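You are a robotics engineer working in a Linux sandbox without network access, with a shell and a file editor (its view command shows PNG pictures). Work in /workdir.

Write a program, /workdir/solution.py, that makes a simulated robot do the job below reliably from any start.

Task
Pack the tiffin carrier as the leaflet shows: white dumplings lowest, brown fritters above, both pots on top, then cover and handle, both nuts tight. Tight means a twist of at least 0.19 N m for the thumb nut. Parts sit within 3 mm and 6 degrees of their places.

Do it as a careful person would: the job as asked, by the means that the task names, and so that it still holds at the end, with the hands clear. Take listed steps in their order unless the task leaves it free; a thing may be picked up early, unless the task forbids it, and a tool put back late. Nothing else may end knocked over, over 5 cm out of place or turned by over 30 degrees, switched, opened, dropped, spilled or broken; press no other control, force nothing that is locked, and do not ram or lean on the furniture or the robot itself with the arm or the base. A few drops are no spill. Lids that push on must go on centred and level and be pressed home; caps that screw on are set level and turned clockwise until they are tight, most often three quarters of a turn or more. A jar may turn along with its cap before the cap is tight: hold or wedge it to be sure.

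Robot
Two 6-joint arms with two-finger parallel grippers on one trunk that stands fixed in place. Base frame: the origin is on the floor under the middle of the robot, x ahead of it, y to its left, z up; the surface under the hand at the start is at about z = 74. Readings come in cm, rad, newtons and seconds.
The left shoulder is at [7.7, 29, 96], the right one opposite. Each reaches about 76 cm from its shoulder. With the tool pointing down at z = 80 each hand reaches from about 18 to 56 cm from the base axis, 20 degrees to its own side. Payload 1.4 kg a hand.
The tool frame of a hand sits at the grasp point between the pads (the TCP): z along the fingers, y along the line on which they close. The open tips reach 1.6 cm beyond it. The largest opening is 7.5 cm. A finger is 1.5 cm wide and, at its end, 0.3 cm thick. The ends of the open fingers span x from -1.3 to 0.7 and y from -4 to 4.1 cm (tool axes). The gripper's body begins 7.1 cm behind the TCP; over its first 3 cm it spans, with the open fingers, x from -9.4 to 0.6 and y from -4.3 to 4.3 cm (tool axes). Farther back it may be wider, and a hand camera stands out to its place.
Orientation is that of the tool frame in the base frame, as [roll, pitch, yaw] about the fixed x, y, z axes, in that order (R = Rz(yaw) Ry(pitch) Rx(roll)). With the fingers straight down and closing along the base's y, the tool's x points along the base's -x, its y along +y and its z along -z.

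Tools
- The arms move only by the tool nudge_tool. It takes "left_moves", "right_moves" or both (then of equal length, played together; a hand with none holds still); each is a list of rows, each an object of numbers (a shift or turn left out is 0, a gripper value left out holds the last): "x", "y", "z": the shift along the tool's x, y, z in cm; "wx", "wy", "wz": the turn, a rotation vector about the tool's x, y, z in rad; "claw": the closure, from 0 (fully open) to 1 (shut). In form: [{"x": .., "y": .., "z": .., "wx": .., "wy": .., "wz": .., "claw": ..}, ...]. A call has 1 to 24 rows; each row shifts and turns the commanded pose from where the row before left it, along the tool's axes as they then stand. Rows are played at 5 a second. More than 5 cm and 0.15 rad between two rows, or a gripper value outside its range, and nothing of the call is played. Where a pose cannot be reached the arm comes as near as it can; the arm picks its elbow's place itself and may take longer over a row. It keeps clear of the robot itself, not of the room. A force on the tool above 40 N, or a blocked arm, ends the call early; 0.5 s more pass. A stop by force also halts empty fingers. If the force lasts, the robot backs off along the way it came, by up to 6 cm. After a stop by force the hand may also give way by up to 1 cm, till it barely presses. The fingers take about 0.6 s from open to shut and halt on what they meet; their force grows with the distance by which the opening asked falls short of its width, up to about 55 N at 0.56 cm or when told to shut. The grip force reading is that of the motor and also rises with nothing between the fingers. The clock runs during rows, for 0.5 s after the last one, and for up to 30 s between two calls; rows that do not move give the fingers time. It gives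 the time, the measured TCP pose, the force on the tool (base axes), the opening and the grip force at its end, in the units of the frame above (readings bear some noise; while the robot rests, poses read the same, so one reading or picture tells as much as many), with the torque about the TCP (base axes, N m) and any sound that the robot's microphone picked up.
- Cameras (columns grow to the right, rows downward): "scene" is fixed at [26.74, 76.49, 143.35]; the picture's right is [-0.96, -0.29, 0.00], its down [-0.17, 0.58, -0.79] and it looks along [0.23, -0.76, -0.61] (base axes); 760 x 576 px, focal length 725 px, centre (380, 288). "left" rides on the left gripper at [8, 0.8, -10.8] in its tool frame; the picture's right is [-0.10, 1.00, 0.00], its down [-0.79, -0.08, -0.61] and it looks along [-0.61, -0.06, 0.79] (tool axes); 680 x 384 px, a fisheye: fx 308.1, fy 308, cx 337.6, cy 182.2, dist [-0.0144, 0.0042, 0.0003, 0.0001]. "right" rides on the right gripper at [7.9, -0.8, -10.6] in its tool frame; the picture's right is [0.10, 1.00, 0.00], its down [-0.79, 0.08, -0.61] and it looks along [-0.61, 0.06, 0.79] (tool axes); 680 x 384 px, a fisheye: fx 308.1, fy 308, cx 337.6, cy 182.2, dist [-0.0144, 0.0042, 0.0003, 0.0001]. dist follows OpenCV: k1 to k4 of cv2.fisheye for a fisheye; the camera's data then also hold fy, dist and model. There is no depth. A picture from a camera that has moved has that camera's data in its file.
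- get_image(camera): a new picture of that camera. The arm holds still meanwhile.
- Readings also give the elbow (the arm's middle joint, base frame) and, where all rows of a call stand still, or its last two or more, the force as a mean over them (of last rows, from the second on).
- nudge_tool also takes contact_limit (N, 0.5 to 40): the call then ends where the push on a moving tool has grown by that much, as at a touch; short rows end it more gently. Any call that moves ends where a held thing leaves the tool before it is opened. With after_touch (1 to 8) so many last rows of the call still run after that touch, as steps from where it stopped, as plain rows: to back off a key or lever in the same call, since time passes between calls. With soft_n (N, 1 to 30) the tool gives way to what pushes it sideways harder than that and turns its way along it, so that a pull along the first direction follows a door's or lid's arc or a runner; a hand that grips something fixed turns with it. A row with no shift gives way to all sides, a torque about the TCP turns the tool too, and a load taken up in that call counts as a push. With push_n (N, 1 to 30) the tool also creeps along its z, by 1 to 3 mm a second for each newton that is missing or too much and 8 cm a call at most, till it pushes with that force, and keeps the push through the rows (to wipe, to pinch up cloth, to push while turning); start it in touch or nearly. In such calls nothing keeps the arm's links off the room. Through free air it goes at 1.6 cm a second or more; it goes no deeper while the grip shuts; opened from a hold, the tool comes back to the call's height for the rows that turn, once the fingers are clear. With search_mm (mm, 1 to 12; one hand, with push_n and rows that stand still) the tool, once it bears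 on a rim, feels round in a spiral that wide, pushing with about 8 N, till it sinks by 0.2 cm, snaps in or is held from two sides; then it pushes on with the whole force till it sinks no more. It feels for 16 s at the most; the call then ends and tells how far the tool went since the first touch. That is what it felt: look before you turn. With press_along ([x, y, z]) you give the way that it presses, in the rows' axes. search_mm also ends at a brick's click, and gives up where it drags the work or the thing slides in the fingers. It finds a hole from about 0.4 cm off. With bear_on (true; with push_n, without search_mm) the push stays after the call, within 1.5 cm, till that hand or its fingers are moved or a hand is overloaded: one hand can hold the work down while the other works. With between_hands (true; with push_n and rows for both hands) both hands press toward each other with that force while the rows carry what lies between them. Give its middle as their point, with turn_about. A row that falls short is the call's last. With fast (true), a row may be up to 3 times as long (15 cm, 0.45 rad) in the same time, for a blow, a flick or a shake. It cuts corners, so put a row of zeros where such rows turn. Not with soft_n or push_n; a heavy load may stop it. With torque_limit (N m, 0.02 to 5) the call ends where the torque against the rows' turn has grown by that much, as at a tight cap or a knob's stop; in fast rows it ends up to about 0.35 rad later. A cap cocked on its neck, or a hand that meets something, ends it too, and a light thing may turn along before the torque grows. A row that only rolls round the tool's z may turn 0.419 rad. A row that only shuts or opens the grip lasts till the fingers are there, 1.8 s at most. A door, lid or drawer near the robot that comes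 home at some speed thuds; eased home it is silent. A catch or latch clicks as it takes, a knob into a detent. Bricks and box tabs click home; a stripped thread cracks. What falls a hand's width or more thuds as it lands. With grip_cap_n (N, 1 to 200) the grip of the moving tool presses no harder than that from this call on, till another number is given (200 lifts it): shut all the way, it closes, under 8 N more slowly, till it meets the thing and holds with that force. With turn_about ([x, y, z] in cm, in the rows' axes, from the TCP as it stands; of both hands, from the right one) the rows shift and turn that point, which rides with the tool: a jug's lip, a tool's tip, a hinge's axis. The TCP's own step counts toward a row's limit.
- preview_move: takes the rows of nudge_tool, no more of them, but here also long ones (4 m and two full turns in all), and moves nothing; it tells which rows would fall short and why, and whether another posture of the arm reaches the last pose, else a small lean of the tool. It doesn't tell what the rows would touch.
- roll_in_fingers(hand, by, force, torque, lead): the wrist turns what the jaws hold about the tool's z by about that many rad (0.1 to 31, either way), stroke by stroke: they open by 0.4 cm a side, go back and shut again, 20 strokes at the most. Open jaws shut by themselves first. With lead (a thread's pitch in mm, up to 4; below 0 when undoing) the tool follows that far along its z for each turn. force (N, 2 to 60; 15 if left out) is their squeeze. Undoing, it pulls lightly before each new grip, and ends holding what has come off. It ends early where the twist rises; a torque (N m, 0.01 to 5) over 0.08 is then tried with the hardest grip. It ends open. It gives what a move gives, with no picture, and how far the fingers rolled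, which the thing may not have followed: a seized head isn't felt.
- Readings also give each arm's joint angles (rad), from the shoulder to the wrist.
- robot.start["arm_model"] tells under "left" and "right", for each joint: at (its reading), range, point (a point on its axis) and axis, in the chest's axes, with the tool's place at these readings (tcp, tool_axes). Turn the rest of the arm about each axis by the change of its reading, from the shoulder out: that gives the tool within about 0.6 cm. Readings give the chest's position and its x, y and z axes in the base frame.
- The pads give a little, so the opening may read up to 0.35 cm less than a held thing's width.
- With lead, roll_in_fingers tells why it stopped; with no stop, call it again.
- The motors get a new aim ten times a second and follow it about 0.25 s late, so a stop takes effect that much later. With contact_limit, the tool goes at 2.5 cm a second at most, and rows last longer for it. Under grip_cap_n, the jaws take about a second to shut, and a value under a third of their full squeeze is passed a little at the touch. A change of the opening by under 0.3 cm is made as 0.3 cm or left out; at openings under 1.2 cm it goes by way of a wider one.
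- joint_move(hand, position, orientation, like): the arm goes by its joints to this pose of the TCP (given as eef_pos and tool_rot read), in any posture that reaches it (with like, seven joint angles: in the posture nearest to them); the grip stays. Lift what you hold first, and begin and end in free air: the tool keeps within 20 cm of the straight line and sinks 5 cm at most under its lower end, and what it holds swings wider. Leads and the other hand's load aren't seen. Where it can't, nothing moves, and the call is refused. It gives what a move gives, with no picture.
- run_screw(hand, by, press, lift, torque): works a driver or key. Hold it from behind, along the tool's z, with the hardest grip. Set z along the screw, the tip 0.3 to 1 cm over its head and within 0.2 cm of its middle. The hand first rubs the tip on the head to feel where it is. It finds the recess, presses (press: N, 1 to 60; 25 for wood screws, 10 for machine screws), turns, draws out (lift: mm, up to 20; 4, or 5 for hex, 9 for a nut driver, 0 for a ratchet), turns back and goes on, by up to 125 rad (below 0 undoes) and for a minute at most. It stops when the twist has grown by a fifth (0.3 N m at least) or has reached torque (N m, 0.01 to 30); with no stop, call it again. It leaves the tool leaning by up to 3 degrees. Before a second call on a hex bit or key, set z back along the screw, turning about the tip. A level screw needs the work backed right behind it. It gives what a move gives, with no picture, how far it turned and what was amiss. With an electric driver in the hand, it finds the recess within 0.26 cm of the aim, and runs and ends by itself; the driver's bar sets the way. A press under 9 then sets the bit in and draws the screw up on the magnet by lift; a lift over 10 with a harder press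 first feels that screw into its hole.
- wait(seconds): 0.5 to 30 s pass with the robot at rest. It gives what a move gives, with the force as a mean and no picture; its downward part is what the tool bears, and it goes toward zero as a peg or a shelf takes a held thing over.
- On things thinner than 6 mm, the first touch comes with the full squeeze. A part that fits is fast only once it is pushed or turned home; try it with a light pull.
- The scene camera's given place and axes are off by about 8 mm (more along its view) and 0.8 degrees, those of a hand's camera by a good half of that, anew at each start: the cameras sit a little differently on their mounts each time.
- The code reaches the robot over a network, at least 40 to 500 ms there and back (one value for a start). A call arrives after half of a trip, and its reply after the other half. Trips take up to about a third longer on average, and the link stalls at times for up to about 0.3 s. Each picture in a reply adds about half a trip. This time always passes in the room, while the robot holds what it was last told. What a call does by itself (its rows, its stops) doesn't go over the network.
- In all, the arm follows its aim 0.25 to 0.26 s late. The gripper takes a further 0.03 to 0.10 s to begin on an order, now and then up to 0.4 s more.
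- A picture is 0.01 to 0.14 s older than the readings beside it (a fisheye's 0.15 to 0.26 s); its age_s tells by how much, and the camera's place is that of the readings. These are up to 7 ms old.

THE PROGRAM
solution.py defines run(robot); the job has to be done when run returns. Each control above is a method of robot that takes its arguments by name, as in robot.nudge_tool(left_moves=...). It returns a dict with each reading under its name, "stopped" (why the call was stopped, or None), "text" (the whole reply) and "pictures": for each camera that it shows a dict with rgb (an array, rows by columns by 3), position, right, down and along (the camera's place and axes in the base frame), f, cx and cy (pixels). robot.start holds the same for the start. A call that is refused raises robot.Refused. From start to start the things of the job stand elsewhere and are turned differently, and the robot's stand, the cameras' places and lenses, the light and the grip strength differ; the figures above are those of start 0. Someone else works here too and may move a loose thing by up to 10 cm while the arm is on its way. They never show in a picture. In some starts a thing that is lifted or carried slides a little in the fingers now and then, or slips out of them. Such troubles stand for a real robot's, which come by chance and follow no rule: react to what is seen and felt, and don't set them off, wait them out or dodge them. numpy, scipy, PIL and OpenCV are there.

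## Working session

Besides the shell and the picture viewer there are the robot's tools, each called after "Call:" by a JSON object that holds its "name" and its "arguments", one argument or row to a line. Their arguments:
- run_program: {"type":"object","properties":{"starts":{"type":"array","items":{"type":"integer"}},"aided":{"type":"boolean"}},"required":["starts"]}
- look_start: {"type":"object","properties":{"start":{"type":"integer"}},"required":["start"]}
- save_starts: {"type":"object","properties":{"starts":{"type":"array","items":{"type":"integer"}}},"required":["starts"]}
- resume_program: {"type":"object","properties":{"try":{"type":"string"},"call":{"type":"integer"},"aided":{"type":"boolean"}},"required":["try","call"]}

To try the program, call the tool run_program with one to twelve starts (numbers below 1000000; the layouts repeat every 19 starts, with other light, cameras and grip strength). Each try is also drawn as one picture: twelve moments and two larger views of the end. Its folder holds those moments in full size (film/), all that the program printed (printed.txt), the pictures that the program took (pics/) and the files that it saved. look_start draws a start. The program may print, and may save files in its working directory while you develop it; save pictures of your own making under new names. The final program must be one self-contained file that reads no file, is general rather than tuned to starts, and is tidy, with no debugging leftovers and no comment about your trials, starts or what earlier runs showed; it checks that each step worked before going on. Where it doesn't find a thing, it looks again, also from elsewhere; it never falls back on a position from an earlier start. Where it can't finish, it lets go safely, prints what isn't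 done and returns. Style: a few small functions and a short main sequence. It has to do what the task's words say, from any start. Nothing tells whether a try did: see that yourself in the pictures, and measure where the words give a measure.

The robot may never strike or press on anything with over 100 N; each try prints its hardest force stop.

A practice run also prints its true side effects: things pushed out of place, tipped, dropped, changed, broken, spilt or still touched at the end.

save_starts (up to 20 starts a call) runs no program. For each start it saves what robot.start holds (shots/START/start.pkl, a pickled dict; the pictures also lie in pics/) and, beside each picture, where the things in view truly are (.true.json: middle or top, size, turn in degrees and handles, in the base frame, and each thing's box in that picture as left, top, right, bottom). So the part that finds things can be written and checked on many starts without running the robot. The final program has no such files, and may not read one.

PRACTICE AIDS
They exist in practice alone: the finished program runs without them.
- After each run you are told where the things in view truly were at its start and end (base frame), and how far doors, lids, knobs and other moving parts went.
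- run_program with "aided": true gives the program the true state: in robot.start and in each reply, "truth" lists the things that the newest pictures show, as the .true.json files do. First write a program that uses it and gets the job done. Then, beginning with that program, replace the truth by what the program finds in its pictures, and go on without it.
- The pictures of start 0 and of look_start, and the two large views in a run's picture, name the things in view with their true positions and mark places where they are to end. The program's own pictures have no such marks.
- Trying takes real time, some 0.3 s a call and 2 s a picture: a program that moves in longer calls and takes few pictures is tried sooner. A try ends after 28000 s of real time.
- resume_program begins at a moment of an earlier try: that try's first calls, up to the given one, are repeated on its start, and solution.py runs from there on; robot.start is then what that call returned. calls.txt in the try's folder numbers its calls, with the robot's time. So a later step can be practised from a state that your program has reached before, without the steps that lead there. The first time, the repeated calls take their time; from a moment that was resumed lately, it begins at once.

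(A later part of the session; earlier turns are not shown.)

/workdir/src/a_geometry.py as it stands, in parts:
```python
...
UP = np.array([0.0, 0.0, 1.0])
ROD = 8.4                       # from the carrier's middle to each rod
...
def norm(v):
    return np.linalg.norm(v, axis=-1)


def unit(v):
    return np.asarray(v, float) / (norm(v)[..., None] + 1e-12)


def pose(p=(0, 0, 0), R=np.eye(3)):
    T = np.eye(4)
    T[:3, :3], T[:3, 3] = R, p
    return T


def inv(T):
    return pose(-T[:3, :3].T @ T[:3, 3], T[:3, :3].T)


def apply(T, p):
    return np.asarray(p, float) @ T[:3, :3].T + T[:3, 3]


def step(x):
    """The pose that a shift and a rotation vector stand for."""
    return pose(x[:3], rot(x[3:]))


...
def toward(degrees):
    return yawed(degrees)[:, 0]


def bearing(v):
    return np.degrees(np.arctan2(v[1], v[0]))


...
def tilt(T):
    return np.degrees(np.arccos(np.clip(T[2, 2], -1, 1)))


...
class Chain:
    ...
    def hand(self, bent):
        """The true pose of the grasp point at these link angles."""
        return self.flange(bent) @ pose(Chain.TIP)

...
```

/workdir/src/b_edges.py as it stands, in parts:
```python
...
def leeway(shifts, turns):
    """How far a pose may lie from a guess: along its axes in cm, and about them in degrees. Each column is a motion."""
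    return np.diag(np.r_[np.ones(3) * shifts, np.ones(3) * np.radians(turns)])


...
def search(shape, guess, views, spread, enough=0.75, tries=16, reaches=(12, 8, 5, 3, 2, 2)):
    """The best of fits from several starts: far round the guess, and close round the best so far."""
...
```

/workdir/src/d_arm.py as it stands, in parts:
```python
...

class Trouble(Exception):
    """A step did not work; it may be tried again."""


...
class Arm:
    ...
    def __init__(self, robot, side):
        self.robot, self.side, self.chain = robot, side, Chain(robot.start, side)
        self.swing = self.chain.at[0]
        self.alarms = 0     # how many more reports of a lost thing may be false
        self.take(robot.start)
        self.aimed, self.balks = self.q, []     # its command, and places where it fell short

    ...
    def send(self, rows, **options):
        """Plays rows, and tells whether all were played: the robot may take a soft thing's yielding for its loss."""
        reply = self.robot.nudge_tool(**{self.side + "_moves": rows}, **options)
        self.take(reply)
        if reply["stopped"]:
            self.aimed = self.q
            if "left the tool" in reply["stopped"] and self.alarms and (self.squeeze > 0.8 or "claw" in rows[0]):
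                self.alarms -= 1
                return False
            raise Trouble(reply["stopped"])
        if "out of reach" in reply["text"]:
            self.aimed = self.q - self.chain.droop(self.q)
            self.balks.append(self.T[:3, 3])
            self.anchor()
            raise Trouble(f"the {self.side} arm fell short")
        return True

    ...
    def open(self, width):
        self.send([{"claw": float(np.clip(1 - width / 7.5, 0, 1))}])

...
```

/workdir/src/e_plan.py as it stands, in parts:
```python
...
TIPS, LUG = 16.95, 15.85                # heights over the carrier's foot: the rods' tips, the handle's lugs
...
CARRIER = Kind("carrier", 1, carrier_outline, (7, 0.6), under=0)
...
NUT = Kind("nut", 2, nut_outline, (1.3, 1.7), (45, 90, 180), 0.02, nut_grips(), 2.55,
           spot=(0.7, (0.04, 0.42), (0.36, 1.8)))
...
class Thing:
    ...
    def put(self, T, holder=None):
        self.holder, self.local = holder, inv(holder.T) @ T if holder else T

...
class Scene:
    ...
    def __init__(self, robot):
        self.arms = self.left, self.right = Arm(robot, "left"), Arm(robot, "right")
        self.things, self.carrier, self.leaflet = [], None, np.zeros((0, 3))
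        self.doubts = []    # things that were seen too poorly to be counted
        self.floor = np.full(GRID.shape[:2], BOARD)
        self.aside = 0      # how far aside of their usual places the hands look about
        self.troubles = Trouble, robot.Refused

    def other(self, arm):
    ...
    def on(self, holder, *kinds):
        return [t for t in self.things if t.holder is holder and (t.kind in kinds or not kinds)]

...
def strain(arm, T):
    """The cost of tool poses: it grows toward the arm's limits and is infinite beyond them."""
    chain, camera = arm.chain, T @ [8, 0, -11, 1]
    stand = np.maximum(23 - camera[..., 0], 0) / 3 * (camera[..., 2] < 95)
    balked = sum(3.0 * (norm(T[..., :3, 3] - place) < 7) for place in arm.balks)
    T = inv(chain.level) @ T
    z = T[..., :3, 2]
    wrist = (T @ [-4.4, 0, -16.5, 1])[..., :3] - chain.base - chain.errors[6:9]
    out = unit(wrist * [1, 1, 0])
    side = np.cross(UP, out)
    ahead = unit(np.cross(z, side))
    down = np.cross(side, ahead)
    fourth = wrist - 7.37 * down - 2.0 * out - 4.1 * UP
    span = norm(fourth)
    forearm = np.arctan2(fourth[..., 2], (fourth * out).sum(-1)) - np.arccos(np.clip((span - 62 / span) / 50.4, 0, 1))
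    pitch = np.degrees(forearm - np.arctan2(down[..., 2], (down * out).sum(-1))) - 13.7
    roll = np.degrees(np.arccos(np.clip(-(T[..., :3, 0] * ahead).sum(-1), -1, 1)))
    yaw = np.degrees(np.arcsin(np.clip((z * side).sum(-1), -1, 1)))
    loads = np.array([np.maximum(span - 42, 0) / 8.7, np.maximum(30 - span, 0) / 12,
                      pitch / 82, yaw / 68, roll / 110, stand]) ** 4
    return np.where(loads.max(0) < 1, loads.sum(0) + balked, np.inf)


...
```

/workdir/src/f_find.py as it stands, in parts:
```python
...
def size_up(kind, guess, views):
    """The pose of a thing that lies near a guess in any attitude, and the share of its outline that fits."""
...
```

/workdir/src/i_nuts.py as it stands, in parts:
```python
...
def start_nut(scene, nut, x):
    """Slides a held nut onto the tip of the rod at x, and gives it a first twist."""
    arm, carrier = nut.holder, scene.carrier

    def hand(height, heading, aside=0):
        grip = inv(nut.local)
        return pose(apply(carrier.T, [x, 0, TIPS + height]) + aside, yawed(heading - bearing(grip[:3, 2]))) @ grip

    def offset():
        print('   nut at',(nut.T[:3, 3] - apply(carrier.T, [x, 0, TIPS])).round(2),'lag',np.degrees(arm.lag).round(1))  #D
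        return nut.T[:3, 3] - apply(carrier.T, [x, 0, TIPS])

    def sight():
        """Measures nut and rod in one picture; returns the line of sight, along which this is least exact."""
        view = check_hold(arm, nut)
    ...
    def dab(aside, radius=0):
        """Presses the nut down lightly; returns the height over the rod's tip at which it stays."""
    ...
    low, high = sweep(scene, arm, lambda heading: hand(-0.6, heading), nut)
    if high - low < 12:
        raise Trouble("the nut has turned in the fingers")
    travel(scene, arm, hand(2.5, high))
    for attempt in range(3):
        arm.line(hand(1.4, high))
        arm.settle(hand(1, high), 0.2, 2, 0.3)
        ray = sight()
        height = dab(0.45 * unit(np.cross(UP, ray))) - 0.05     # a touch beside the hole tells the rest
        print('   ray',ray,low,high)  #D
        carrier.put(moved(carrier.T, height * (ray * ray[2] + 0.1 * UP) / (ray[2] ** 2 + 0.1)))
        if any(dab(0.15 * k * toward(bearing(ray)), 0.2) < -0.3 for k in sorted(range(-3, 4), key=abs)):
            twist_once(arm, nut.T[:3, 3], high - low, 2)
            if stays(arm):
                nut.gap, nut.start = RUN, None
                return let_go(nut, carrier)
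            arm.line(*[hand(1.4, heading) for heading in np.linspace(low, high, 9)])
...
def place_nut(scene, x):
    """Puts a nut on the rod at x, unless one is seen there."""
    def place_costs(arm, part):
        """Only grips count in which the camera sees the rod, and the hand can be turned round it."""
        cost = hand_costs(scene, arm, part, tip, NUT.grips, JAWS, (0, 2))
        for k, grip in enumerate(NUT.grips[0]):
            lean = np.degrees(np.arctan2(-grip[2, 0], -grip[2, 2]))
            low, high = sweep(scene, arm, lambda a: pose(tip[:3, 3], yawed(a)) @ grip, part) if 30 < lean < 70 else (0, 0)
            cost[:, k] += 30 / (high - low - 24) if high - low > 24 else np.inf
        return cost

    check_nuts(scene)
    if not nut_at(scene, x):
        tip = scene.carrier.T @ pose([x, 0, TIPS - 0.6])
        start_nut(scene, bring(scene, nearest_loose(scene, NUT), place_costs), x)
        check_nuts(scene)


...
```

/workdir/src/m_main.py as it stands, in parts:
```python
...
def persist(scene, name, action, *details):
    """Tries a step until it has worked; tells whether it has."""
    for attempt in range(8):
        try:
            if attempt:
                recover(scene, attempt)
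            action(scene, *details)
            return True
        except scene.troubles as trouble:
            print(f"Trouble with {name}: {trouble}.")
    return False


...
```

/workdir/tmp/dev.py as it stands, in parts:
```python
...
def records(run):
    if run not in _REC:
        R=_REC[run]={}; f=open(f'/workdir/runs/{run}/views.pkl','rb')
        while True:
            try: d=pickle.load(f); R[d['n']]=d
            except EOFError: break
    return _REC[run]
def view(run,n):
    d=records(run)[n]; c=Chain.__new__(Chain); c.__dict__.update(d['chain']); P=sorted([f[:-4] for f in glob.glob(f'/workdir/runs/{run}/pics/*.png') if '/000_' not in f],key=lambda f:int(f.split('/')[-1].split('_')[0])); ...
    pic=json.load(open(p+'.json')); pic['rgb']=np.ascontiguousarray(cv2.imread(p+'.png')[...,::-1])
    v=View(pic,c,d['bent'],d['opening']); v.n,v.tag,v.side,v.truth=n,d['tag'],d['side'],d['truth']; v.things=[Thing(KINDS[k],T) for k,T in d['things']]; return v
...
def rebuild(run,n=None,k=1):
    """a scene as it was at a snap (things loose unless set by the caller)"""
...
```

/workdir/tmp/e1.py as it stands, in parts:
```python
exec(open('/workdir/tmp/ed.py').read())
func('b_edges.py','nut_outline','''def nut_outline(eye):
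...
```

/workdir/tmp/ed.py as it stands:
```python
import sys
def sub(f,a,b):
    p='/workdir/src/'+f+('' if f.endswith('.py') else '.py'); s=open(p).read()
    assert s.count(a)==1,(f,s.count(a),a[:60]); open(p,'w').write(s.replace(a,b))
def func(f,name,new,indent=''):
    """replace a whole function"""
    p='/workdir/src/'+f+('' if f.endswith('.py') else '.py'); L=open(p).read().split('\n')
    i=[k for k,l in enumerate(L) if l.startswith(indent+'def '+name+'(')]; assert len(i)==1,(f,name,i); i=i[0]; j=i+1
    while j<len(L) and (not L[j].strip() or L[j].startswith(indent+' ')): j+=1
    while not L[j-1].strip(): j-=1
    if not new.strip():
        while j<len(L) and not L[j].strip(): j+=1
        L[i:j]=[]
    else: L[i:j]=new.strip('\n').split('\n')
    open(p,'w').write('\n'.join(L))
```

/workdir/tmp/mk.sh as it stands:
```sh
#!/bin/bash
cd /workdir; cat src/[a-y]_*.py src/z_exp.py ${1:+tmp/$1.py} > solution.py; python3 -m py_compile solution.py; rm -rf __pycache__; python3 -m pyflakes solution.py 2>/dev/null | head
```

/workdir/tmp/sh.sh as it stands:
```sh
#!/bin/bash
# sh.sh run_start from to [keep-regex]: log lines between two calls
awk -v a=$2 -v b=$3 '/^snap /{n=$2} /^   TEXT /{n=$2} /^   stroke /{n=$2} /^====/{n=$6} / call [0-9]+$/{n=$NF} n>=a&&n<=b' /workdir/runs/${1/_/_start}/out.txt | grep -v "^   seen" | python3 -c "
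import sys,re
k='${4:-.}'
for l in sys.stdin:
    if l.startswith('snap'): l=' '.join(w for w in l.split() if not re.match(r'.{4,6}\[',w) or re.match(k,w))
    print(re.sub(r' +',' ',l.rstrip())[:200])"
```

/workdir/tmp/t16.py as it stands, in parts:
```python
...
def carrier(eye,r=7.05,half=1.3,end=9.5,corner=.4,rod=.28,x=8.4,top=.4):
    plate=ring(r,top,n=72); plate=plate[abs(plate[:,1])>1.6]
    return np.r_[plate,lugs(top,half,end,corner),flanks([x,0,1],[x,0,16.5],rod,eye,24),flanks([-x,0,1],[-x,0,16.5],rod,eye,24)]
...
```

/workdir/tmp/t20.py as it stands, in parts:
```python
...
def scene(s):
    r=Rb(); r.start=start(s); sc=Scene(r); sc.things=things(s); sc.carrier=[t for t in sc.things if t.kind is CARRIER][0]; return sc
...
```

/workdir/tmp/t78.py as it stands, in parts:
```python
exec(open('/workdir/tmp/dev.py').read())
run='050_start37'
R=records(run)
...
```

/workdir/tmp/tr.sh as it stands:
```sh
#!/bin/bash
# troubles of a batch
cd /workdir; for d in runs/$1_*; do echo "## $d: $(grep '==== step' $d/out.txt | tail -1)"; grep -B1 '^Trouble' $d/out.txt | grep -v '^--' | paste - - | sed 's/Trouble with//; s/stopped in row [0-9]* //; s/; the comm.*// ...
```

```bash
cd /workdir; cat > tmp/t86.py <<'E'
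exec(open('/workdir/tmp/dev.py').read())
import re
num=lambda s: np.array(re.findall(r'-?\d+\.\d*',s),float)
rows=[];rows2=[]
for run in sorted(os.path.basename(r) for r in glob.glob('runs/050_*')):
    L=open(f'runs/{run}/out.txt').read().split('\n'); R=records(run); prev=None
    for i,l in enumerate(L):
        if not l.startswith('snap'): continue
        n=int(l.split()[1])
        if 'turn_nut' in l:
            v=view(run,n); nut=min((t for t in v.things if t.kind is NUT),key=lambda t:norm(t.T[:3,3]-v.hand[:3,3]))
            T,sh=search(nut_outline,nut.T,[v],leeway(0.3,(3,3,.1))); old=num(L[i+1]); j=i+2; ax=None
            while j<len(L) and not L[j].startswith('snap'):
                if 'stroke' in L[j] and L[j].startswith('   stroke '): ax=num(L[j].split('[')[1].split(']')[0])
                j+=1
            if ax is None: continue
            hz=toward(bearing(T[:3,3]-v.T[:3,3]))[:2]
            rows.append([sh,old[-1],(T[:2,3]-ax[:2])@hz,(nut.T[:2,3]+old[:2]-ax[:2])@hz,norm(T[:2,3]-ax[:2]),norm(nut.T[:2,3]+old[:2]-ax[:2])])
        if 'face_carrier' in l and 'nut on' in L[i+2]:
            v=view(run,n); car=[t for t in v.things if t.kind is CARRIER][0]; k=i+2
            for nut in [t for t in v.things if t.kind is NUT and t.T[2,3]>88]:
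                x=np.sign(apply(inv(car.T),nut.T[:3,3])[0])*ROD; c=car.T@step(num(L[i+1].split(']')[0])/[1,1,1,57,57,57]); place=c@pose([x,0,LUG+.3])
                T,sh=search(nut_outline,place,[v],leeway((.08,.08,.35),(3,3,.1)))
                o=[m for m in L[i+2:i+4] if 'nut on' in m and np.sign(float(m.split()[2]))==np.sign(x)]
                if o: o=num(o[0]); rows2.append([sh,o[-1],T[2,3]-c[2,3]-LUG,o[3]])
        if 'gaze' in l and 'examine nut' in L[i+1]:
            a,b=view(run,prev),view(run,n); nut=min((t for t in b.things if t.kind is NUT),key=lambda t:norm(t.T[:3,3]-num(L[i+1])[:3]))
            T,sh=size_up(NUT,pose(nut.middle-.85*UP),[a,b]); tr=[t for t in b.truth if t['name']=='thumb nut' and norm(np.array(t['centre'])-nut.middle)<4]
            print(run[9:],n,L[i+1][14:],'| new',T[:3,3],round(tilt(T)),round(bearing(T[:3,2])),round(sh,2),[(t['tilt'],t['centre'][2]) for t in tr])
        prev=n
rows=np.array(rows); print(len(rows),'turn: share new/old, depth new/old, dist new/old',rows.mean(0),rows.std(0),rows.min(0),rows.max(0))
rows=np.array(rows2); print(len(rows),'check: share new/old, z new/old',rows.mean(0),rows.std(0),rows.min(0),rows.max(0),(rows[:,2]-rows[:,3]).std())
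E
python3 tmp/t86.py
```

```text
19 1306  [42.34  8.8  75.21] 1 -17 0.86 | new [42.32  8.8  75.09] 2 -8 0.84 []
19 1496  [42.31 22.58 75.2 ] 1 -17 0.91 | new [42.28 22.57 75.09] 3 2 0.85 []
19 1590  [42.27 22.16 75.05] 1 54 0.86 | new [42.25 22.18 74.94] 1 -6 0.88 []
19 1806  [44.47 15.66 75.16] 1 -39 0.88 | new [44.45 15.66 75.04] 2 -19 0.84 []
19 1949  [55.99 10.01 74.99] 1 101 0.88 | new [55.97 10.01 74.89] 1 50 0.85 [(0, 76.0)]
19 2158  [49.29 16.34 75.13] 1 -9 0.9 | new [49.27 16.34 75.01] 3 -6 0.89 [(0, 76.0)]
20 1177  [50.75 15.94 75.  ] 0 122 0.93 | new [50.73 15.94 74.88] 1 2 0.91 []
20 1279  [55.85 14.11 74.76] 0 -3 0.0 | new [55.85 14.11 74.76] 0 12 0.0 []
20 1352  [50.09  6.97 75.07] 1 71 0.97 | new [50.07  6.99 74.96] 1 14 0.93 [(0, 76.0)]
23 875  [29.73  3.18 75.19] 2 13 0.95 | new [29.73  3.19 75.09] 2 6 0.91 []
23 941  [34.6   3.7  75.23] 0 -114 0.94 | new [34.58  3.68 75.12] 1 33 0.9 [(0, 76.0)]
24 851  [36.7   8.13 75.09] 2 -23 0.99 | new [36.68  8.15 74.98] 3 -26 0.98 []
24 924  [57.29 11.11 74.97] 1 84 0.96 | new [57.28 11.11 74.86] 1 35 0.95 []
26 1028  [32.46 10.02 75.06] 1 -70 0.93 | new [32.43 10.02 74.96] 2 -33 0.89 []
26 1092  [37.25  8.13 75.04] 1 63 0.88 | new [37.22  8.13 74.94] 2 20 0.92 [(0, 76.0)]
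32 762  [29.22 12.85 74.28] 22 -90 0.95 | new [29.22 12.89 74.19] 22 -90 0.9 []
32 833  [52.53 11.79 74.65] 54 -89 0.74 | new [52.51 11.83 74.55] 53 -89 0.82 []
32 1080  [34.7  -9.58 75.91] 91 124 0.65 | new [34.72 -9.66 75.89] 92 122 0.82 []
32 1172  [ 33.01 -10.27  76.05] 96 107 0.65 | new [ 33.04 -10.33  76.01] 93 108 0.78 []
32 1386  [ 36.32 -12.33  74.67] 1 47 0.94 | new [ 36.3  -12.34  74.56] 2 45 0.93 []
33 883  [29.44 14.96 75.24] 1 33 0.87 | new [29.42 14.94 75.12] 2 36 0.87 []
33 948  [45.93 16.08 75.19] 1 -133 0.93 | new [45.9  16.07 75.08] 1 -33 0.89 []
34 810  [30.21  9.1  74.83] 3 21 0.93 | new [30.2   9.08 74.73] 4 25 0.9 [(0, 76.0)]
34 881  [36.39 13.15 74.53] 1 32 0.93 | new [36.36 13.14 74.42] 2 9 0.92 [(0, 76.0)]
36 787  [37.86 17.7  75.27] 1 -31 0.85 | new [37.83 17.68 75.15] 3 -8 0.79 []
36 857  [42.77 19.92 75.25] 1 -15 0.79 | new [42.73 19.92 75.14] 2 -8 0.74 []
37 1050  [28.35 10.84 74.82] 56 -171 0.72 | new [28.45 10.85 74.78] 57 -171 0.71 [(54, 75.2)]
37 1132  [28.31 10.8  74.63] 52 -171 0.76 | new [28.42 10.83 74.64] 56 -169 0.8 [(54, 75.2)]
37 1222  [28.38 10.78 74.78] 56 -171 0.82 | new [28.44 10.81 74.69] 55 -171 0.89 [(54, 75.2)]
37 1300  [28.3  10.88 74.73] 54 -169 0.81 | new [28.37 10.91 74.68] 53 -169 0.83 [(54, 75.2)]
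37 1376  [28.26 10.85 74.8 ] 54 -169 0.83 | new [28.36 10.62 74.59] 54 -170 0.9 [(54, 75.2)]
37 1461  [28.26 10.7  74.68] 54 -170 0.86 | new [28.35 10.49 74.48] 54 -171 0.91 [(54, 75.2)]
37 1542  [28.27 10.79 74.75] 54 -170 0.85 | new [28.37 10.51 74.49] 54 -171 0.91 [(54, 75.2)]
37 1616  [28.28 10.78 74.7 ] 54 -170 0.87 | new [28.37 10.46 74.41] 53 -171 0.95 [(54, 75.2)]
55 turn: share new/old, depth new/old, dist new/old [ 0.92  0.79 -0.01  0.08  0.16  0.19] [0.05 0.05 0.17 0.18 0.1  0.15] [ 0.79  0.68 -0.43 -0.4   0.02  0.01] [1.   0.91 0.33 0.6  0.44 0.6 ]
169 check: share new/old, z new/old [0.89 0.87 0.06 0.17] [0.03 0.05 0.26 0.26] [ 0.8   0.76 -0.31 -0.19] [0.97 0.98 0.47 0.57] 0.005333127393285769
```

```bash
cd /workdir; cat > tmp/e2.py <<'E'
exec(open('/workdir/tmp/ed.py').read())
sub('e_plan','''    chain, camera = arm.chain, T @ [8, 0, -11, 1]
    stand = np.maximum(23 - camera[..., 0], 0) / 3 * (camera[..., 2] < 95)
    balked = sum(3.0 * (norm(T[..., :3, 3] - place) < 7) for place in arm.balks)
''','''    chain, camera, heel = arm.chain, T @ [8, 0, -11, 1], T @ HEEL
    stand = np.maximum((23 - camera[..., 0]) * (camera[..., 2] < 95), 21 - heel[..., 0]).clip(0) / 3
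    balked = sum(3.0 * (norm(heel - place) < 7) for place in arm.balks)
''')
sub('d_arm','self.balks.append(self.T[:3, 3])','self.balks.append(self.T @ HEEL)')
sub('d_arm','''class Trouble(Exception):''','''HEEL = np.array([-7, 0, -16, 1])    # the back of the wrist in the tool frame


class Trouble(Exception):''')
sub('d_arm',"# its command, and places where it fell short","# its command, and where its wrist was when it fell short")
sub('i_nuts','''    arm, carrier = nut.holder, scene.carrier

    def hand(height, heading, aside=0):
        grip = inv(nut.local)
        return pose(apply(carrier.T, [x, 0, TIPS + height]) + aside,''','''    arm, carrier, tip = nut.holder, scene.carrier, np.array([x, 0, TIPS - 0.1])

    def hand(height, heading, aside=0):
        grip = inv(nut.local)
        return pose(apply(carrier.T, tip + height * UP) + aside,''')
sub('i_nuts',"(nut.T[:3, 3] - apply(carrier.T, [x, 0, TIPS])).round(2)","(nut.T[:3, 3] - apply(carrier.T, tip)).round(2)")
sub('i_nuts',"return nut.T[:3, 3] - apply(carrier.T, [x, 0, TIPS])","return nut.T[:3, 3] - apply(carrier.T, tip)")
sub('i_nuts',"dab(0.45 * unit(np.cross(UP, ray))) - 0.05     #","dab(0.45 * unit(np.cross(UP, ray)))     #")
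sub('i_nuts',"pose([x, 0, TIPS - 0.6])","pose([x, 0, TIPS - 0.7])")
sub('m_main','''        except scene.troubles as trouble:
''','''        except Exception as trouble:
            if not isinstance(trouble, Trouble): traceback.print_exc(file=sys.stdout)  #D
''')
sub('e_plan','''        self.troubles = Trouble, robot.Refused
''','')
E
python3 tmp/e2.py; grep -n "troubles" src/*.py | cut -c1-120; cat > tmp/t87.py <<'E'
exec(open('/workdir/tmp/dev.py').read())
run='050_start37'
sc=rebuild(run,1050,9); nut=min(sc.on(None,NUT),key=lambda t:t.T[0,3])
for t in sc.things:
    if t.kind not in(NUT,CARRIER): t.put(t.T,sc.carrier)
T,sh=size_up(NUT,pose(nut.middle-.8*UP),[view(run,1042),view(run,1050)]); nut.put(T)
def examine(*a): pass
def pick(scene,arm,part,grip):
    H=part.T@grip; print('pick',arm.side,H[:3,3],H[:3,2],(H@HEEL)[:3]); part.holder=None; part.grip=grip; part.arm=arm; return True
def set_down(scene,part,places): print('set',places[0][:3,3],tilt(places[0])); part.put(places[0])
def check_nuts(s): pass
def start_nut(s,n,x): print('start',x)
t0=time.time(); place_nut(sc,ROD); print(time.time()-t0)
E
python3 tmp/t87.py
```

```text
src/z_exp.py:45:    sc.arms=sc.left,sc.right=tuple(arms); sc.doubts=[]; sc.floor,sc.leaflet,sc.aside,sc.troubles=D['floo
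src/z_exp.py:72:    L=open('out.txt').read().split('\n'); print(sum(l.startswith('Trouble') for l in L),'troubles;',L[-2
  bring nut [28.45 10.85 74.78] right 2.9 [33 57] [0.7 4.7] [0.9 0.8] meet inf
pick right [27.26 10.43 76.34] [ 0.07  0.29 -0.95] [19.21  6.24 91.26]
start 8.4
0.4963243007659912
```

```bash
cd /workdir; cat src/h_pack.py
```

```text
# ---------------------------------------------------------------- tiers, cover and handle

ENDS = np.array([(ROD, 0, 0), (-ROD, 0, 0)])


def thread(scene, part, seat):
    """Slides a held part's lugs down the rods, till it sits at a height over the carrier's foot."""
    arm, carrier = part.holder, scene.carrier
    top = TIPS - part.kind.under

    def hand(height):
        options = [carrier.T @ pose(height * UP) @ turn @ inv(part.local) for turn in TURNS[::36]]
        return min(options, key=lambda T: norm(rotvec(T[:3, :3].T @ posture[:3, :3])))

    def height():
        print('   holes',(apply(inv(carrier.T) @ part.T, [[ROD, 0, 0], [-ROD, 0, 0]]) - [0,0,top]).round(2).tolist(),'lag',np.degrees(arm.lag).round(1))  #D
        return apply(inv(carrier.T) @ part.T, ENDS)[:, 2].max()

    def coax(below, lag=0):
        for radius in (0.2, 0.4):
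            if height() <= below:
                return True
            wiggle(arm, hand(max(height() - 0.4, seat)), carrier.T[:3, 3], radius, lag + arm.push(1))
        return height() <= below

    for attempt in range(4):
        cost, turn = holding(scene, part, carrier.T @ pose(seat * UP), (0, top + 1 - seat))
        if np.isinf(cost):
            raise Trouble(f"the {part.kind.name} has turned in the fingers")
        posture = carrier.T @ turn @ inv(part.local)
        if attempt % 2 == 0:
            travel(scene, arm, lookout(scene, part, hand(TIPS + 1.5)))
            if not sight_rods(scene, check_hold(arm, part), [(0.2, 0.4), (0.5, 0.8)], part):
                raise Trouble("the carrier is not where it was expected")
            travel(scene, arm, hand(TIPS + 1.5))
        arm.line(hand(top + 1.3))
        arm.settle(hand(top + 0.9), 0.15, 3, 0.3)
        sight_rods(scene, check_hold(arm, part), [(0.25, 0.5) if attempt % 2 else (0.1, 0.25)], part)
        arm.line(hand(top + 0.5), lag=arm.lag)
        arm.settle(hand(top + 0.3), 0.06, 6, 0.1)
        lag = arm.lag
        height()  #D
        arm.line(hand(top - 0.4), lag=lag + arm.push(0.3), pace=0.2)
        if coax(top - 0.65, lag):
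            break
        arm.line(hand(top + 2), hand(TIPS + 1.5))
    else:
        raise Trouble(f"the {part.kind.name} does not go onto the rods")
    for goal in np.linspace(top - 1, seat, int((top - seat) / 3) + 2)[1:]:
        arm.line(hand(goal), lag=arm.push(1), pace=0.8)
        coax(goal + 0.6)
    let_go(part)


def lookout(scene, part, hand):
    """A pose beside a hand's place from which its camera sees both rods past the part that it holds."""
    arm, carrier, options = part.holder, scene.carrier, []
    ahead, middle = arm.heading(carrier.T[:3, 3]), apply(hand @ part.local, 2 * UP)
    for away, way, yaw, pitch in product((6, 10, 14, 18), range(90, 271, 30), (0, -25, 25), (0, 20)):
        R = yawed(yaw) @ rot(np.radians(pitch) * unit(np.cross(UP, (hand @ arm.chain.camera)[:3, 2])))
        T = pose(middle + away * toward(ahead + way) + pitch / 6 * UP, R) @ moved(hand, -middle)
        camera = inv(carrier.T) @ T @ arm.chain.camera
        o = bare_rods(scene, camera[:3, 3], [Thing(part.kind, T @ part.local)])[:, :3]
        o = o[in_picture(apply(inv(camera), o))]
        shown = min((o[:, 0] > 0).sum(), (o[:, 0] < 0).sum(), 18) + 0.05 * len(o)
        options.append((shown - 6 * strain(arm, T) - away / 3 - abs(yaw) / 12 - pitch / 6, T))
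        options[-1]+=((away,way,yaw,pitch,(o[:, 0] > 0).sum(), (o[:, 0] < 0).sum()),)  #D
    print('   lookout',*max(options, key=lambda option: option[0])[2])  #D
    return max(options, key=lambda option: option[0])[1]


def in_picture(p):
    """Whether points, given in a hand camera's axes, lie well inside its picture and clear of the fingers."""
    angles = np.arccos(unit(p)[..., 2:]) * unit(p[..., :2])
    fingers = abs(angles[..., 0]) < np.minimum(0.2 + 1.2 * angles[..., 1], 0.55)
    return (norm(angles) < 0.98) & (abs(angles[..., 1]) < 0.56) & ~fingers


def seated(scene, kind, seat):
    """Looks for a part of a kind between the rods. If it sits on them at a height, it is noted as packed."""
    view, carrier = face_carrier(scene, seat + kind.under), scene.carrier
    if not sight_rods(scene, view, [(0.3, 0.5), (1.5, 4)], Thing(kind, carrier.T @ pose(seat * UP))):
        raise Trouble("the carrier is not where it was expected")
    place = carrier.T @ pose(seat * UP)
    fits = [search(kind.outline, moved(place, rise * UP), [view], leeway((0.2, 0.2, 0.3), (2, 2, 1)), tries=4)
            for rise in np.arange(0, TIPS - kind.under + 0.7 - seat, 0.8)]
    T, share = max(fits, key=lambda f: f[1] * (f[0][2, 3] > place[2, 3] - 0.35))
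    if kind.radius == 7:
        T, share = by_lugs(kind.outline, T, [view], 30)
    print('   seated?',kind.name,twist(inv(place)@T)*[1,1,1,57,57,57],round(share,2))  #D
    if share > 0.55 and T[2, 3] > place[2, 3] - 0.35:
        part = Thing(kind, T)
        if not scene.missing(kind):
            scene.things.remove(min(scene.on(None, kind)[::-1], key=lambda t: norm(t.middle - part.middle) > 8))
        scene.things.append(part)
        if norm(apply(T, ENDS) - apply(place, ENDS)).max() > 0.6 or tilt(T) > 3 or T[2, 3] > place[2, 3] + 0.3:
            return False
        part.put(place, carrier)
    sight_stack(scene, view, 0.3, 1.5)
    return abs(scene.stack()[-1].T[2, 3] - carrier.T[2, 3] - seat) < 0.1


def stack(scene, kind, seat):
    """Puts a tier, the cover or the handle onto the rods."""
    def place_costs(arm, part):
        """Only grips count in which the camera sees a lug and the rod under it, or the handle's near foot."""
        way, place = TIPS - kind.under + 1 - seat, scene.carrier.T @ pose(seat * UP)
        cost = hand_costs(scene, arm, part, place, kind.grips, kind.width + 1.2, (0, way / 2, way))
        for spare in (0.7, 1.4, 2.1, 3.5):      # some reach is kept in reserve
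            cost += 0.7 * np.isinf(strain(arm, moved(place, (way + spare) * UP) @ kind.grips))
        spots = [(6.8, 0, 0.4)] if kind is HANDLE else [(ROD, 0, kind.under + z) for z in (0.5, -2.5)]
        cameras = np.linalg.inv(kind.grips @ arm.chain.camera)
        seen = np.array([[(cameras @ turn @ [*spot, 1])[..., :3] for spot in spots] for turn in TURNS[::36]])
        shown = in_picture(seen) & ((unit(seen)[..., 1] < -0.3) | (kind is not HANDLE))
        return np.where(shown.all(1).any(0) & (kind.grips[..., 2, 2] < -0.7), cost, np.inf)

    if not seated(scene, kind, seat):
        thread(scene, bring(scene, nearest_loose(scene, kind), place_costs), seat)
        if not seated(scene, kind, seat):
            raise Trouble(f"the {kind.name} does not sit right")


# ---------------------------------------------------------------- dumplings, fritters and pots

DROPS = (0.05, 0.4, 0.8, 1.2)   # how high over its well a thing may be let go, where the fingers lack room


def nest(scene, part, well):
    """Sets a held ball or pot into a well of the topmost tier."""
    arm, kind, tier = part.holder, part.kind, scene.stack()[-1]
    cost, turn, drop = min(((*holding(scene, part, tier.T @ pose(well + drop * UP), (0, 3, 6)), drop) for drop in DROPS),
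                           key=lambda option: option[0] + 3 * option[2])
    print('   nest',round(cost,1),drop)  #D
    if np.isinf(cost):
        raise Trouble(f"the {kind.name} cannot be set into its well in this grip")

    def hand(height):
        return pose(apply(tier.T, well + height * UP), scene.carrier.T[:3, :3]) @ turn @ inv(part.local)

    travel(scene, arm, hand(6))
    refit(tier, [check_hold(arm, part)], TIER_SPREAD, 0.35)
    lower(arm, hand(drop), 0.07)
    print('   lowered',apply(inv(tier.T),part.T[:3,3])-well,np.degrees(arm.lag).round(1))  #D
    if kind is POT and part.T[2, 3] - apply(tier.T, well)[2] > drop + 0.25:
        wiggle(arm, hand(drop), part.middle, 0.25, arm.push(0.5))
    let_go(part, tier)


def look_in(scene, tier, kind):
    """Finds how the things lie in a tier: all of a kind that are not known to lie elsewhere."""
    tier.put(scene.carrier.T @ pose(tier.local[2, 3] * UP), scene.carrier)
    outside = [t for t in scene.on(None, kind) if norm((t.middle - tier.middle)[:2]) > tier.kind.radius]
    wells, views, found = list(WELLS[tier.kind]), [], []
    floor = [np.array([x, y, wells[0][2]]) for x, y in product(np.arange(-5, 5.1, 1), repeat=2) if np.hypot(x, y) < 5.5]
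    for places in wells, wells + floor:
        if len(found) < kind.count - len(outside):
            views.append(gaze(scene, tier, *views))
            seen = Thing(tier.kind, tier.T)
            refit(seen, views[-1:], TIER_SPREAD)
            views[-1].T = tier.T @ inv(seen.T) @ views[-1].T
            found = contents(tier, kind, views, places)[:kind.count - len(outside)]
    for thing in found:
        thing.put(thing.T, tier)
    scene.things = [t for t in scene.things if t.kind is not kind] + outside + found


def misfit(part, well):
    """How far a thing in a tier is from sitting in a well, as a share of what is allowed."""
    return max(norm((part.local[:3, 3] - well)[:2]) / 0.3, tilt(part.local) / 6)


def well_costs(scene, arm, part, well):
    """The cost of each grip for setting a part into a well; better it is steep enough for the camera to see the tier."""
    kind, tier = part.kind, scene.stack()[-1]
    costs = [3 * drop + hand_costs(scene, arm, part, tier.T @ pose(well + drop * UP), kind.grips, kind.width + 0.7, (0, 3, 6))
             for drop in DROPS]
    return np.min(costs, 0) + 4 * (kind.grips[..., 2, 2] > -0.6)


def hardest_first(scene, tier, kind):
    """A tier's wells, sorted by how hard they are to get at when the others are full."""
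    full, things = [Thing(kind, tier.T @ pose(well)) for well in WELLS[tier.kind]], scene.things
    scene.things = [t for t in things if t.kind is not kind] + full
    costs = [min(well_costs(scene, arm, part, well).min() for arm in scene.arms) for part, well in zip(full, WELLS[tier.kind])]
    print('   wells',np.array(costs))  #D
    scene.things = things
    return WELLS[tier.kind][np.argsort(costs)[::-1]]


def fill(scene, kind):
    """Fills the wells of the topmost tier, and sets right what is off their middles if the fingers get at it."""
    def allowed(part, k):
        handy = any(np.isfinite(hand_costs(scene, arm, part, part.T, kind.grips, gape(part))).any() for arm in scene.arms)
        return 0.75 + 0.12 * corrections[k] ** 2 if handy else 2.2

    tier, corrections = scene.stack()[-1], Counter()
    wells = hardest_first(scene, tier, kind)
    for _ in range(5 * len(wells)):
        look_in(scene, tier, kind)
        inside = scene.on(tier, kind)
        done = {k: part for part, k in product(inside, range(len(wells)))
                if misfit(part, wells[k]) < 2.2 and misfit(part, wells[k]) < allowed(part, k)}
        print('  fill',[round(min(misfit(t,w) for w in wells),2) for t in inside],len(done))  #D
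        todo = [k for k in range(len(wells)) if k not in done]
        if not todo:
            return
        strays = [(part, k) for part in inside if part not in done.values() for k in todo]
        if strays:
            part, k = min(strays, key=lambda stray: norm(stray[0].local[:3, 3] - wells[stray[1]]))
            corrections[k] += 1
        else:
            part, k = nearest_loose(scene, kind), todo[0]
        nest(scene, bring(scene, part, lambda arm, part: well_costs(scene, arm, part, wells[k])), wells[k])
    raise Trouble(f"a {kind.name} does not stay in its well")
```

```bash
cd /workdir; bash tmp/tr.sh 050 | grep -v "first nut\|second nut" | cut -c1-170; echo; bash tmp/sh.sh 050_26 590 716 'xx' | cut -c1-150 | awk '!/holes/ || ++k%3==0' | tail -42; echo; bash tmp/sh.sh 050_20 1020 1047 'xx' | cut -c1-150 | tail -12
```

```text
## runs/050_start19: ==== step 12 done, call 2638 t 4356.8 cpu 207 wall 5910
  stack/bring/pick/line/play/send   the middle tier: (left hand): the held thing left the tool @462
  fill/bring/pick/line/play/send   the pots: (right hand): the held thing left the tool @971
  stack/thread/travel/go/play/send   the cover: (right hand): the held thing left the tool @1121
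## runs/050_start20: ==== step 12 done, call 1904 t 2721.2 cpu 159 wall 4257
  fill/nest/lower/settle/line/play/send   the fritters: (right hand): the held thing left the tool @471
  stack/bring/pick/line/play/send   the top tier: (right hand): the held thing left the tool @755
  stack/thread   the handle: the carrier is not where it was expected. @1046
## runs/050_start21: ==== step 2 done, call 175 t 311.8 cpu 46 wall 441
  fill/bring/pick/line/play/send   the dumplings: (right hand): the held thing left the tool @189
  fill/bring/pick/confirm/examine   the dumplings: the dumpling is not where it was. @264,339,427,504,577,647,722
## runs/050_start23: ==== step 12 done, call 1355 t 2522.6 cpu 106 wall 3642

## runs/050_start24: ==== step 12 done, call 1333 t 2214.3 cpu 100 wall 3432

## runs/050_start25: ==== step 4 done, call 433 t 565.4 cpu 53 wall 682
  fill/bring/pick/line/play/send   the fritters: (right hand): the held thing left the tool @568
  fill/bring/pick/shut/send   the fritters: (right hand): the held thing left the tool @705,800
  fill/bring/pick/line/play/send   the fritters: (right hand): the held thing left the tool @874
  fill/nearest_loose   the fritters: a fritter was not found. @953
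  fill/bring/pick/confirm/examine   the fritters: the fritter is not where it was. @1074,1216
  fill/bring   the fritters: the fritter could not be taken. @1411
## runs/050_start26: ==== step 12 done, call 1469 t 2432.3 cpu 138 wall 3615
  stack/thread   the top tier: the two-well tier does not go onto the rods. @714
## runs/050_start32: ==== step 12 done, call 1764 t 2678.8 cpu 115 wall 4188
## runs/050_start33: ==== step 12 done, call 1364 t 2013.6 cpu 102 wall 3032

## runs/050_start34: ==== step 12 done, call 1264 t 2045.7 cpu 104 wall 3133

## runs/050_start36: ==== step 12 done, call 1256 t 2336.3 cpu 86 wall 3387

## runs/050_start37: ==== step 9 done, call 1033 t 1695.1 cpu 150 wall 1963
  fill/nest/travel/go/play/send   the pots: (right hand): the held thing left the tool @683
  fill/nearest_loose   the pots: a pot was not found. @766,834

 fill [np.float64(0.52), np.float64(0.59), np.float64(0.31), np.float64(0.32)] 4
==== step 5 done, call 632 t 922.9 cpu 71 wall 1059
snap 636 927.0 face_carrier r [ 45.6 -13.2 94.9] 7.49
 rods by [ 0.02 -0. -0. 0. 0. -0. ] 0.89 112 -88.9
 seated? two-well tier [ -0.14 -0.27 0.83 1.68 0.63 -12.16] 0.27
 stack by [-0.02 -0. -0.12 -0. 0. -0.17] 0.82 -89.1
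 bring two-well tier [ 58.53 -49.15 75.13] right 0.6 [43 14] [inf 0.7] [0.2 0.3] meet inf
snap 644 942.9 pick r [ 53. -53.3 85.2] 2.7
 refit two-well tier [ 58.73 -48.9 75.05] by [ 0.26 0.2 -0.07 0.49 -0.96 0.17] 0.79
snap 653 952.7 check_hold r [ 54.1 -54. 82.7] 0.18
 hold two-well tier 0.18 [ 58.68 -49.03 78.7 ] 0.2 by [-0.14 -0.01 -0.07 0.05 0.14 1.58] 0.85
 lookout 18 120 0 0 39 62
snap 660 967.6 check_hold r [40.9 -7.2 96.7] 0.18
 hold two-well tier 0.18 [37.25 -1.5 92.65] 0.3 by [ 0.01 -0.01 -0.02 0.07 0.05 0.04] 0.86
 rods by [ 0.16 0.02 0. 0. -0. -0.05] 0.95 93 -89.1
snap 667 977.1 check_hold r [ 54.8 -18.8 92.7] 0.18
 hold two-well tier 0.18 [ 51.17 -13.14 88.67] 0.0 by [-0.01 0.01 0.01 0.01 0.02 -0.01] 0.89
 rods by [ 0.24 0.16 -0. -0.01 0.02 0.15] 0.64 25 -89.0
 holes [[-8.42, 0.04, 0.1], [8.38, 0.01, 0.09]] lag [-0.2 0.9 1. -0.4 -0.4 -0.5]
 holes [[-8.51, 0.07, 0.29], [8.29, 0.07, 0.13]] lag [-0.2 1.3 0.6 0.8 0.3 -0.7]
snap 677 996.9 check_hold r [ 55. -19.1 92.6] 0.18
 hold two-well tier 0.18 [ 51.32 -13.42 88.62] 0.0 by [-0.01 0.01 0. 0.08 0.04 -0.05] 0.85
 rods by [-0.02 0. 0. 0. -0. 0. ] 0.5 26 -89.0
 holes [[-8.4, 0.0, 0.12], [8.4, -0.0, 0.15]] lag [-0. 1.1 0.6 -0.3 0.1 -0.2]
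 holes [[-8.38, 0.14, 0.07], [8.42, 0.06, 0.08]] lag [ 0. 1.4 0. 1. 0.2 -0.5]
 lookout 18 120 0 0 37 62
snap 688 1020.4 check_hold r [41.3 -7.5 96.5] 0.18
 hold two-well tier 0.18 [37.63 -1.81 92.44] 0.3 by [ 0.01 -0.01 -0. -0.01 0.01 0.01] 0.9
 rods by [-0.2 -0.14 0. 0. -0.01 0.05] 0.91 102 -88.9
snap 696 1031.1 check_hold r [ 54.8 -18.9 92.4] 0.18
 hold two-well tier 0.18 [ 51.15 -13.18 88.4 ] 0.1 by [-0.02 0.01 0.01 0.03 0.04 -0.04] 0.88
 rods by [ 0.16 0.11 -0. -0.01 0.01 0.1 ] 0.56 27 -88.8
 holes [[-8.41, 0.12, 0.08], [8.39, 0.1, 0.07]] lag [-0.1 1. 0.7 -0.1 0.1 -0.4]
 holes [[-8.34, 0.26, 0.0], [8.46, 0.12, 0.05]] lag [-0.1 1.3 0.5 0.7 -0.1 -0.8]
snap 707 1051.8 check_hold r [ 55. -18.9 92.8] 0.18
 hold two-well tier 0.18 [ 51.27 -13.22 88.79] 0.3 by [ 0.01 0.01 -0. 0.11 0.02 0.09] 0.83
 rods by [ 0.02 -0.02 0. -0. 0. -0.01] 0.5 24 -88.8
 holes [[-8.38, -0.07, 0.09], [8.42, -0.09, 0.08]] lag [ 0. 0.6 1.2 -0.8 -0. -0.3]
 holes [[-8.44, -0.02, 0.17], [8.35, -0.06, 0.07]] lag [-0. 1.3 0.3 0.8 0.4 -0.6]
 from stack/thread call 714
Trouble with the top tier: the two-well tier does not go onto the rods.
 travel spare -0.3 2 right [ 55.42 -18.88 96.9 ] [ 48.77 -47.95 82.72]

 bring handle [ 51.52 -34.69 75.05] right 1.3 [49 17] [inf inf] [0.1 0.8] meet inf
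snap 1031 1341.5 pick r [ 48.9 -35.5 85.8] 3.82
 refit handle [ 51.62 -34.65 75.13] by [-0.09 -0.04 0.08 -0.59 0.22 0.11] 0.79
snap 1040 1349.4 check_hold r [ 49.3 -34.4 83.6] 1.48
 hold handle 1.48 [ 51.33 -34.52 78.87] 1.5 by [ 0.04 0.04 0.1 -0.14 -0.67 0.34] 0.68
 lookout 6 120 25 0 0 33
snap 1046 1360.2 check_hold r [ 57.5 -12.3 97.2] 1.48
 hold handle 1.48 [ 58.79 -13.79 92.44] 1.7 by [ 0.13 -0.06 -0.06 -0.63 -1.47 1.3 ] 0.8
 rods by [ 0.17 -0.09 -0. 0. 0. 0.05] 0.48 29 -73.1
 rods by [ 0.14 -0.14 -0. -0. -0. 0.05] 0.46 28 -73.1
 from stack/thread call 1046
Trouble with the handle: the carrier is not where it was expected.
```

```bash
cd /workdir; sed -i 's/,sc.aside,sc.troubles=D\[.floor.\],D\[.leaflet.\],0,(Trouble,robot.Refused)/,sc.aside=D["floor"],D["leaflet"],0/' src/z_exp.py; sed -n 45p src/z_exp.py; bash tmp/mk.sh; rm -rf old/src052; cp -r src old/src052
```

```text
    sc.arms=sc.left,sc.right=tuple(arms); sc.doubts=[]; sc.floor,sc.leaflet,sc.aside=D["floor"],D["leaflet"],0
```

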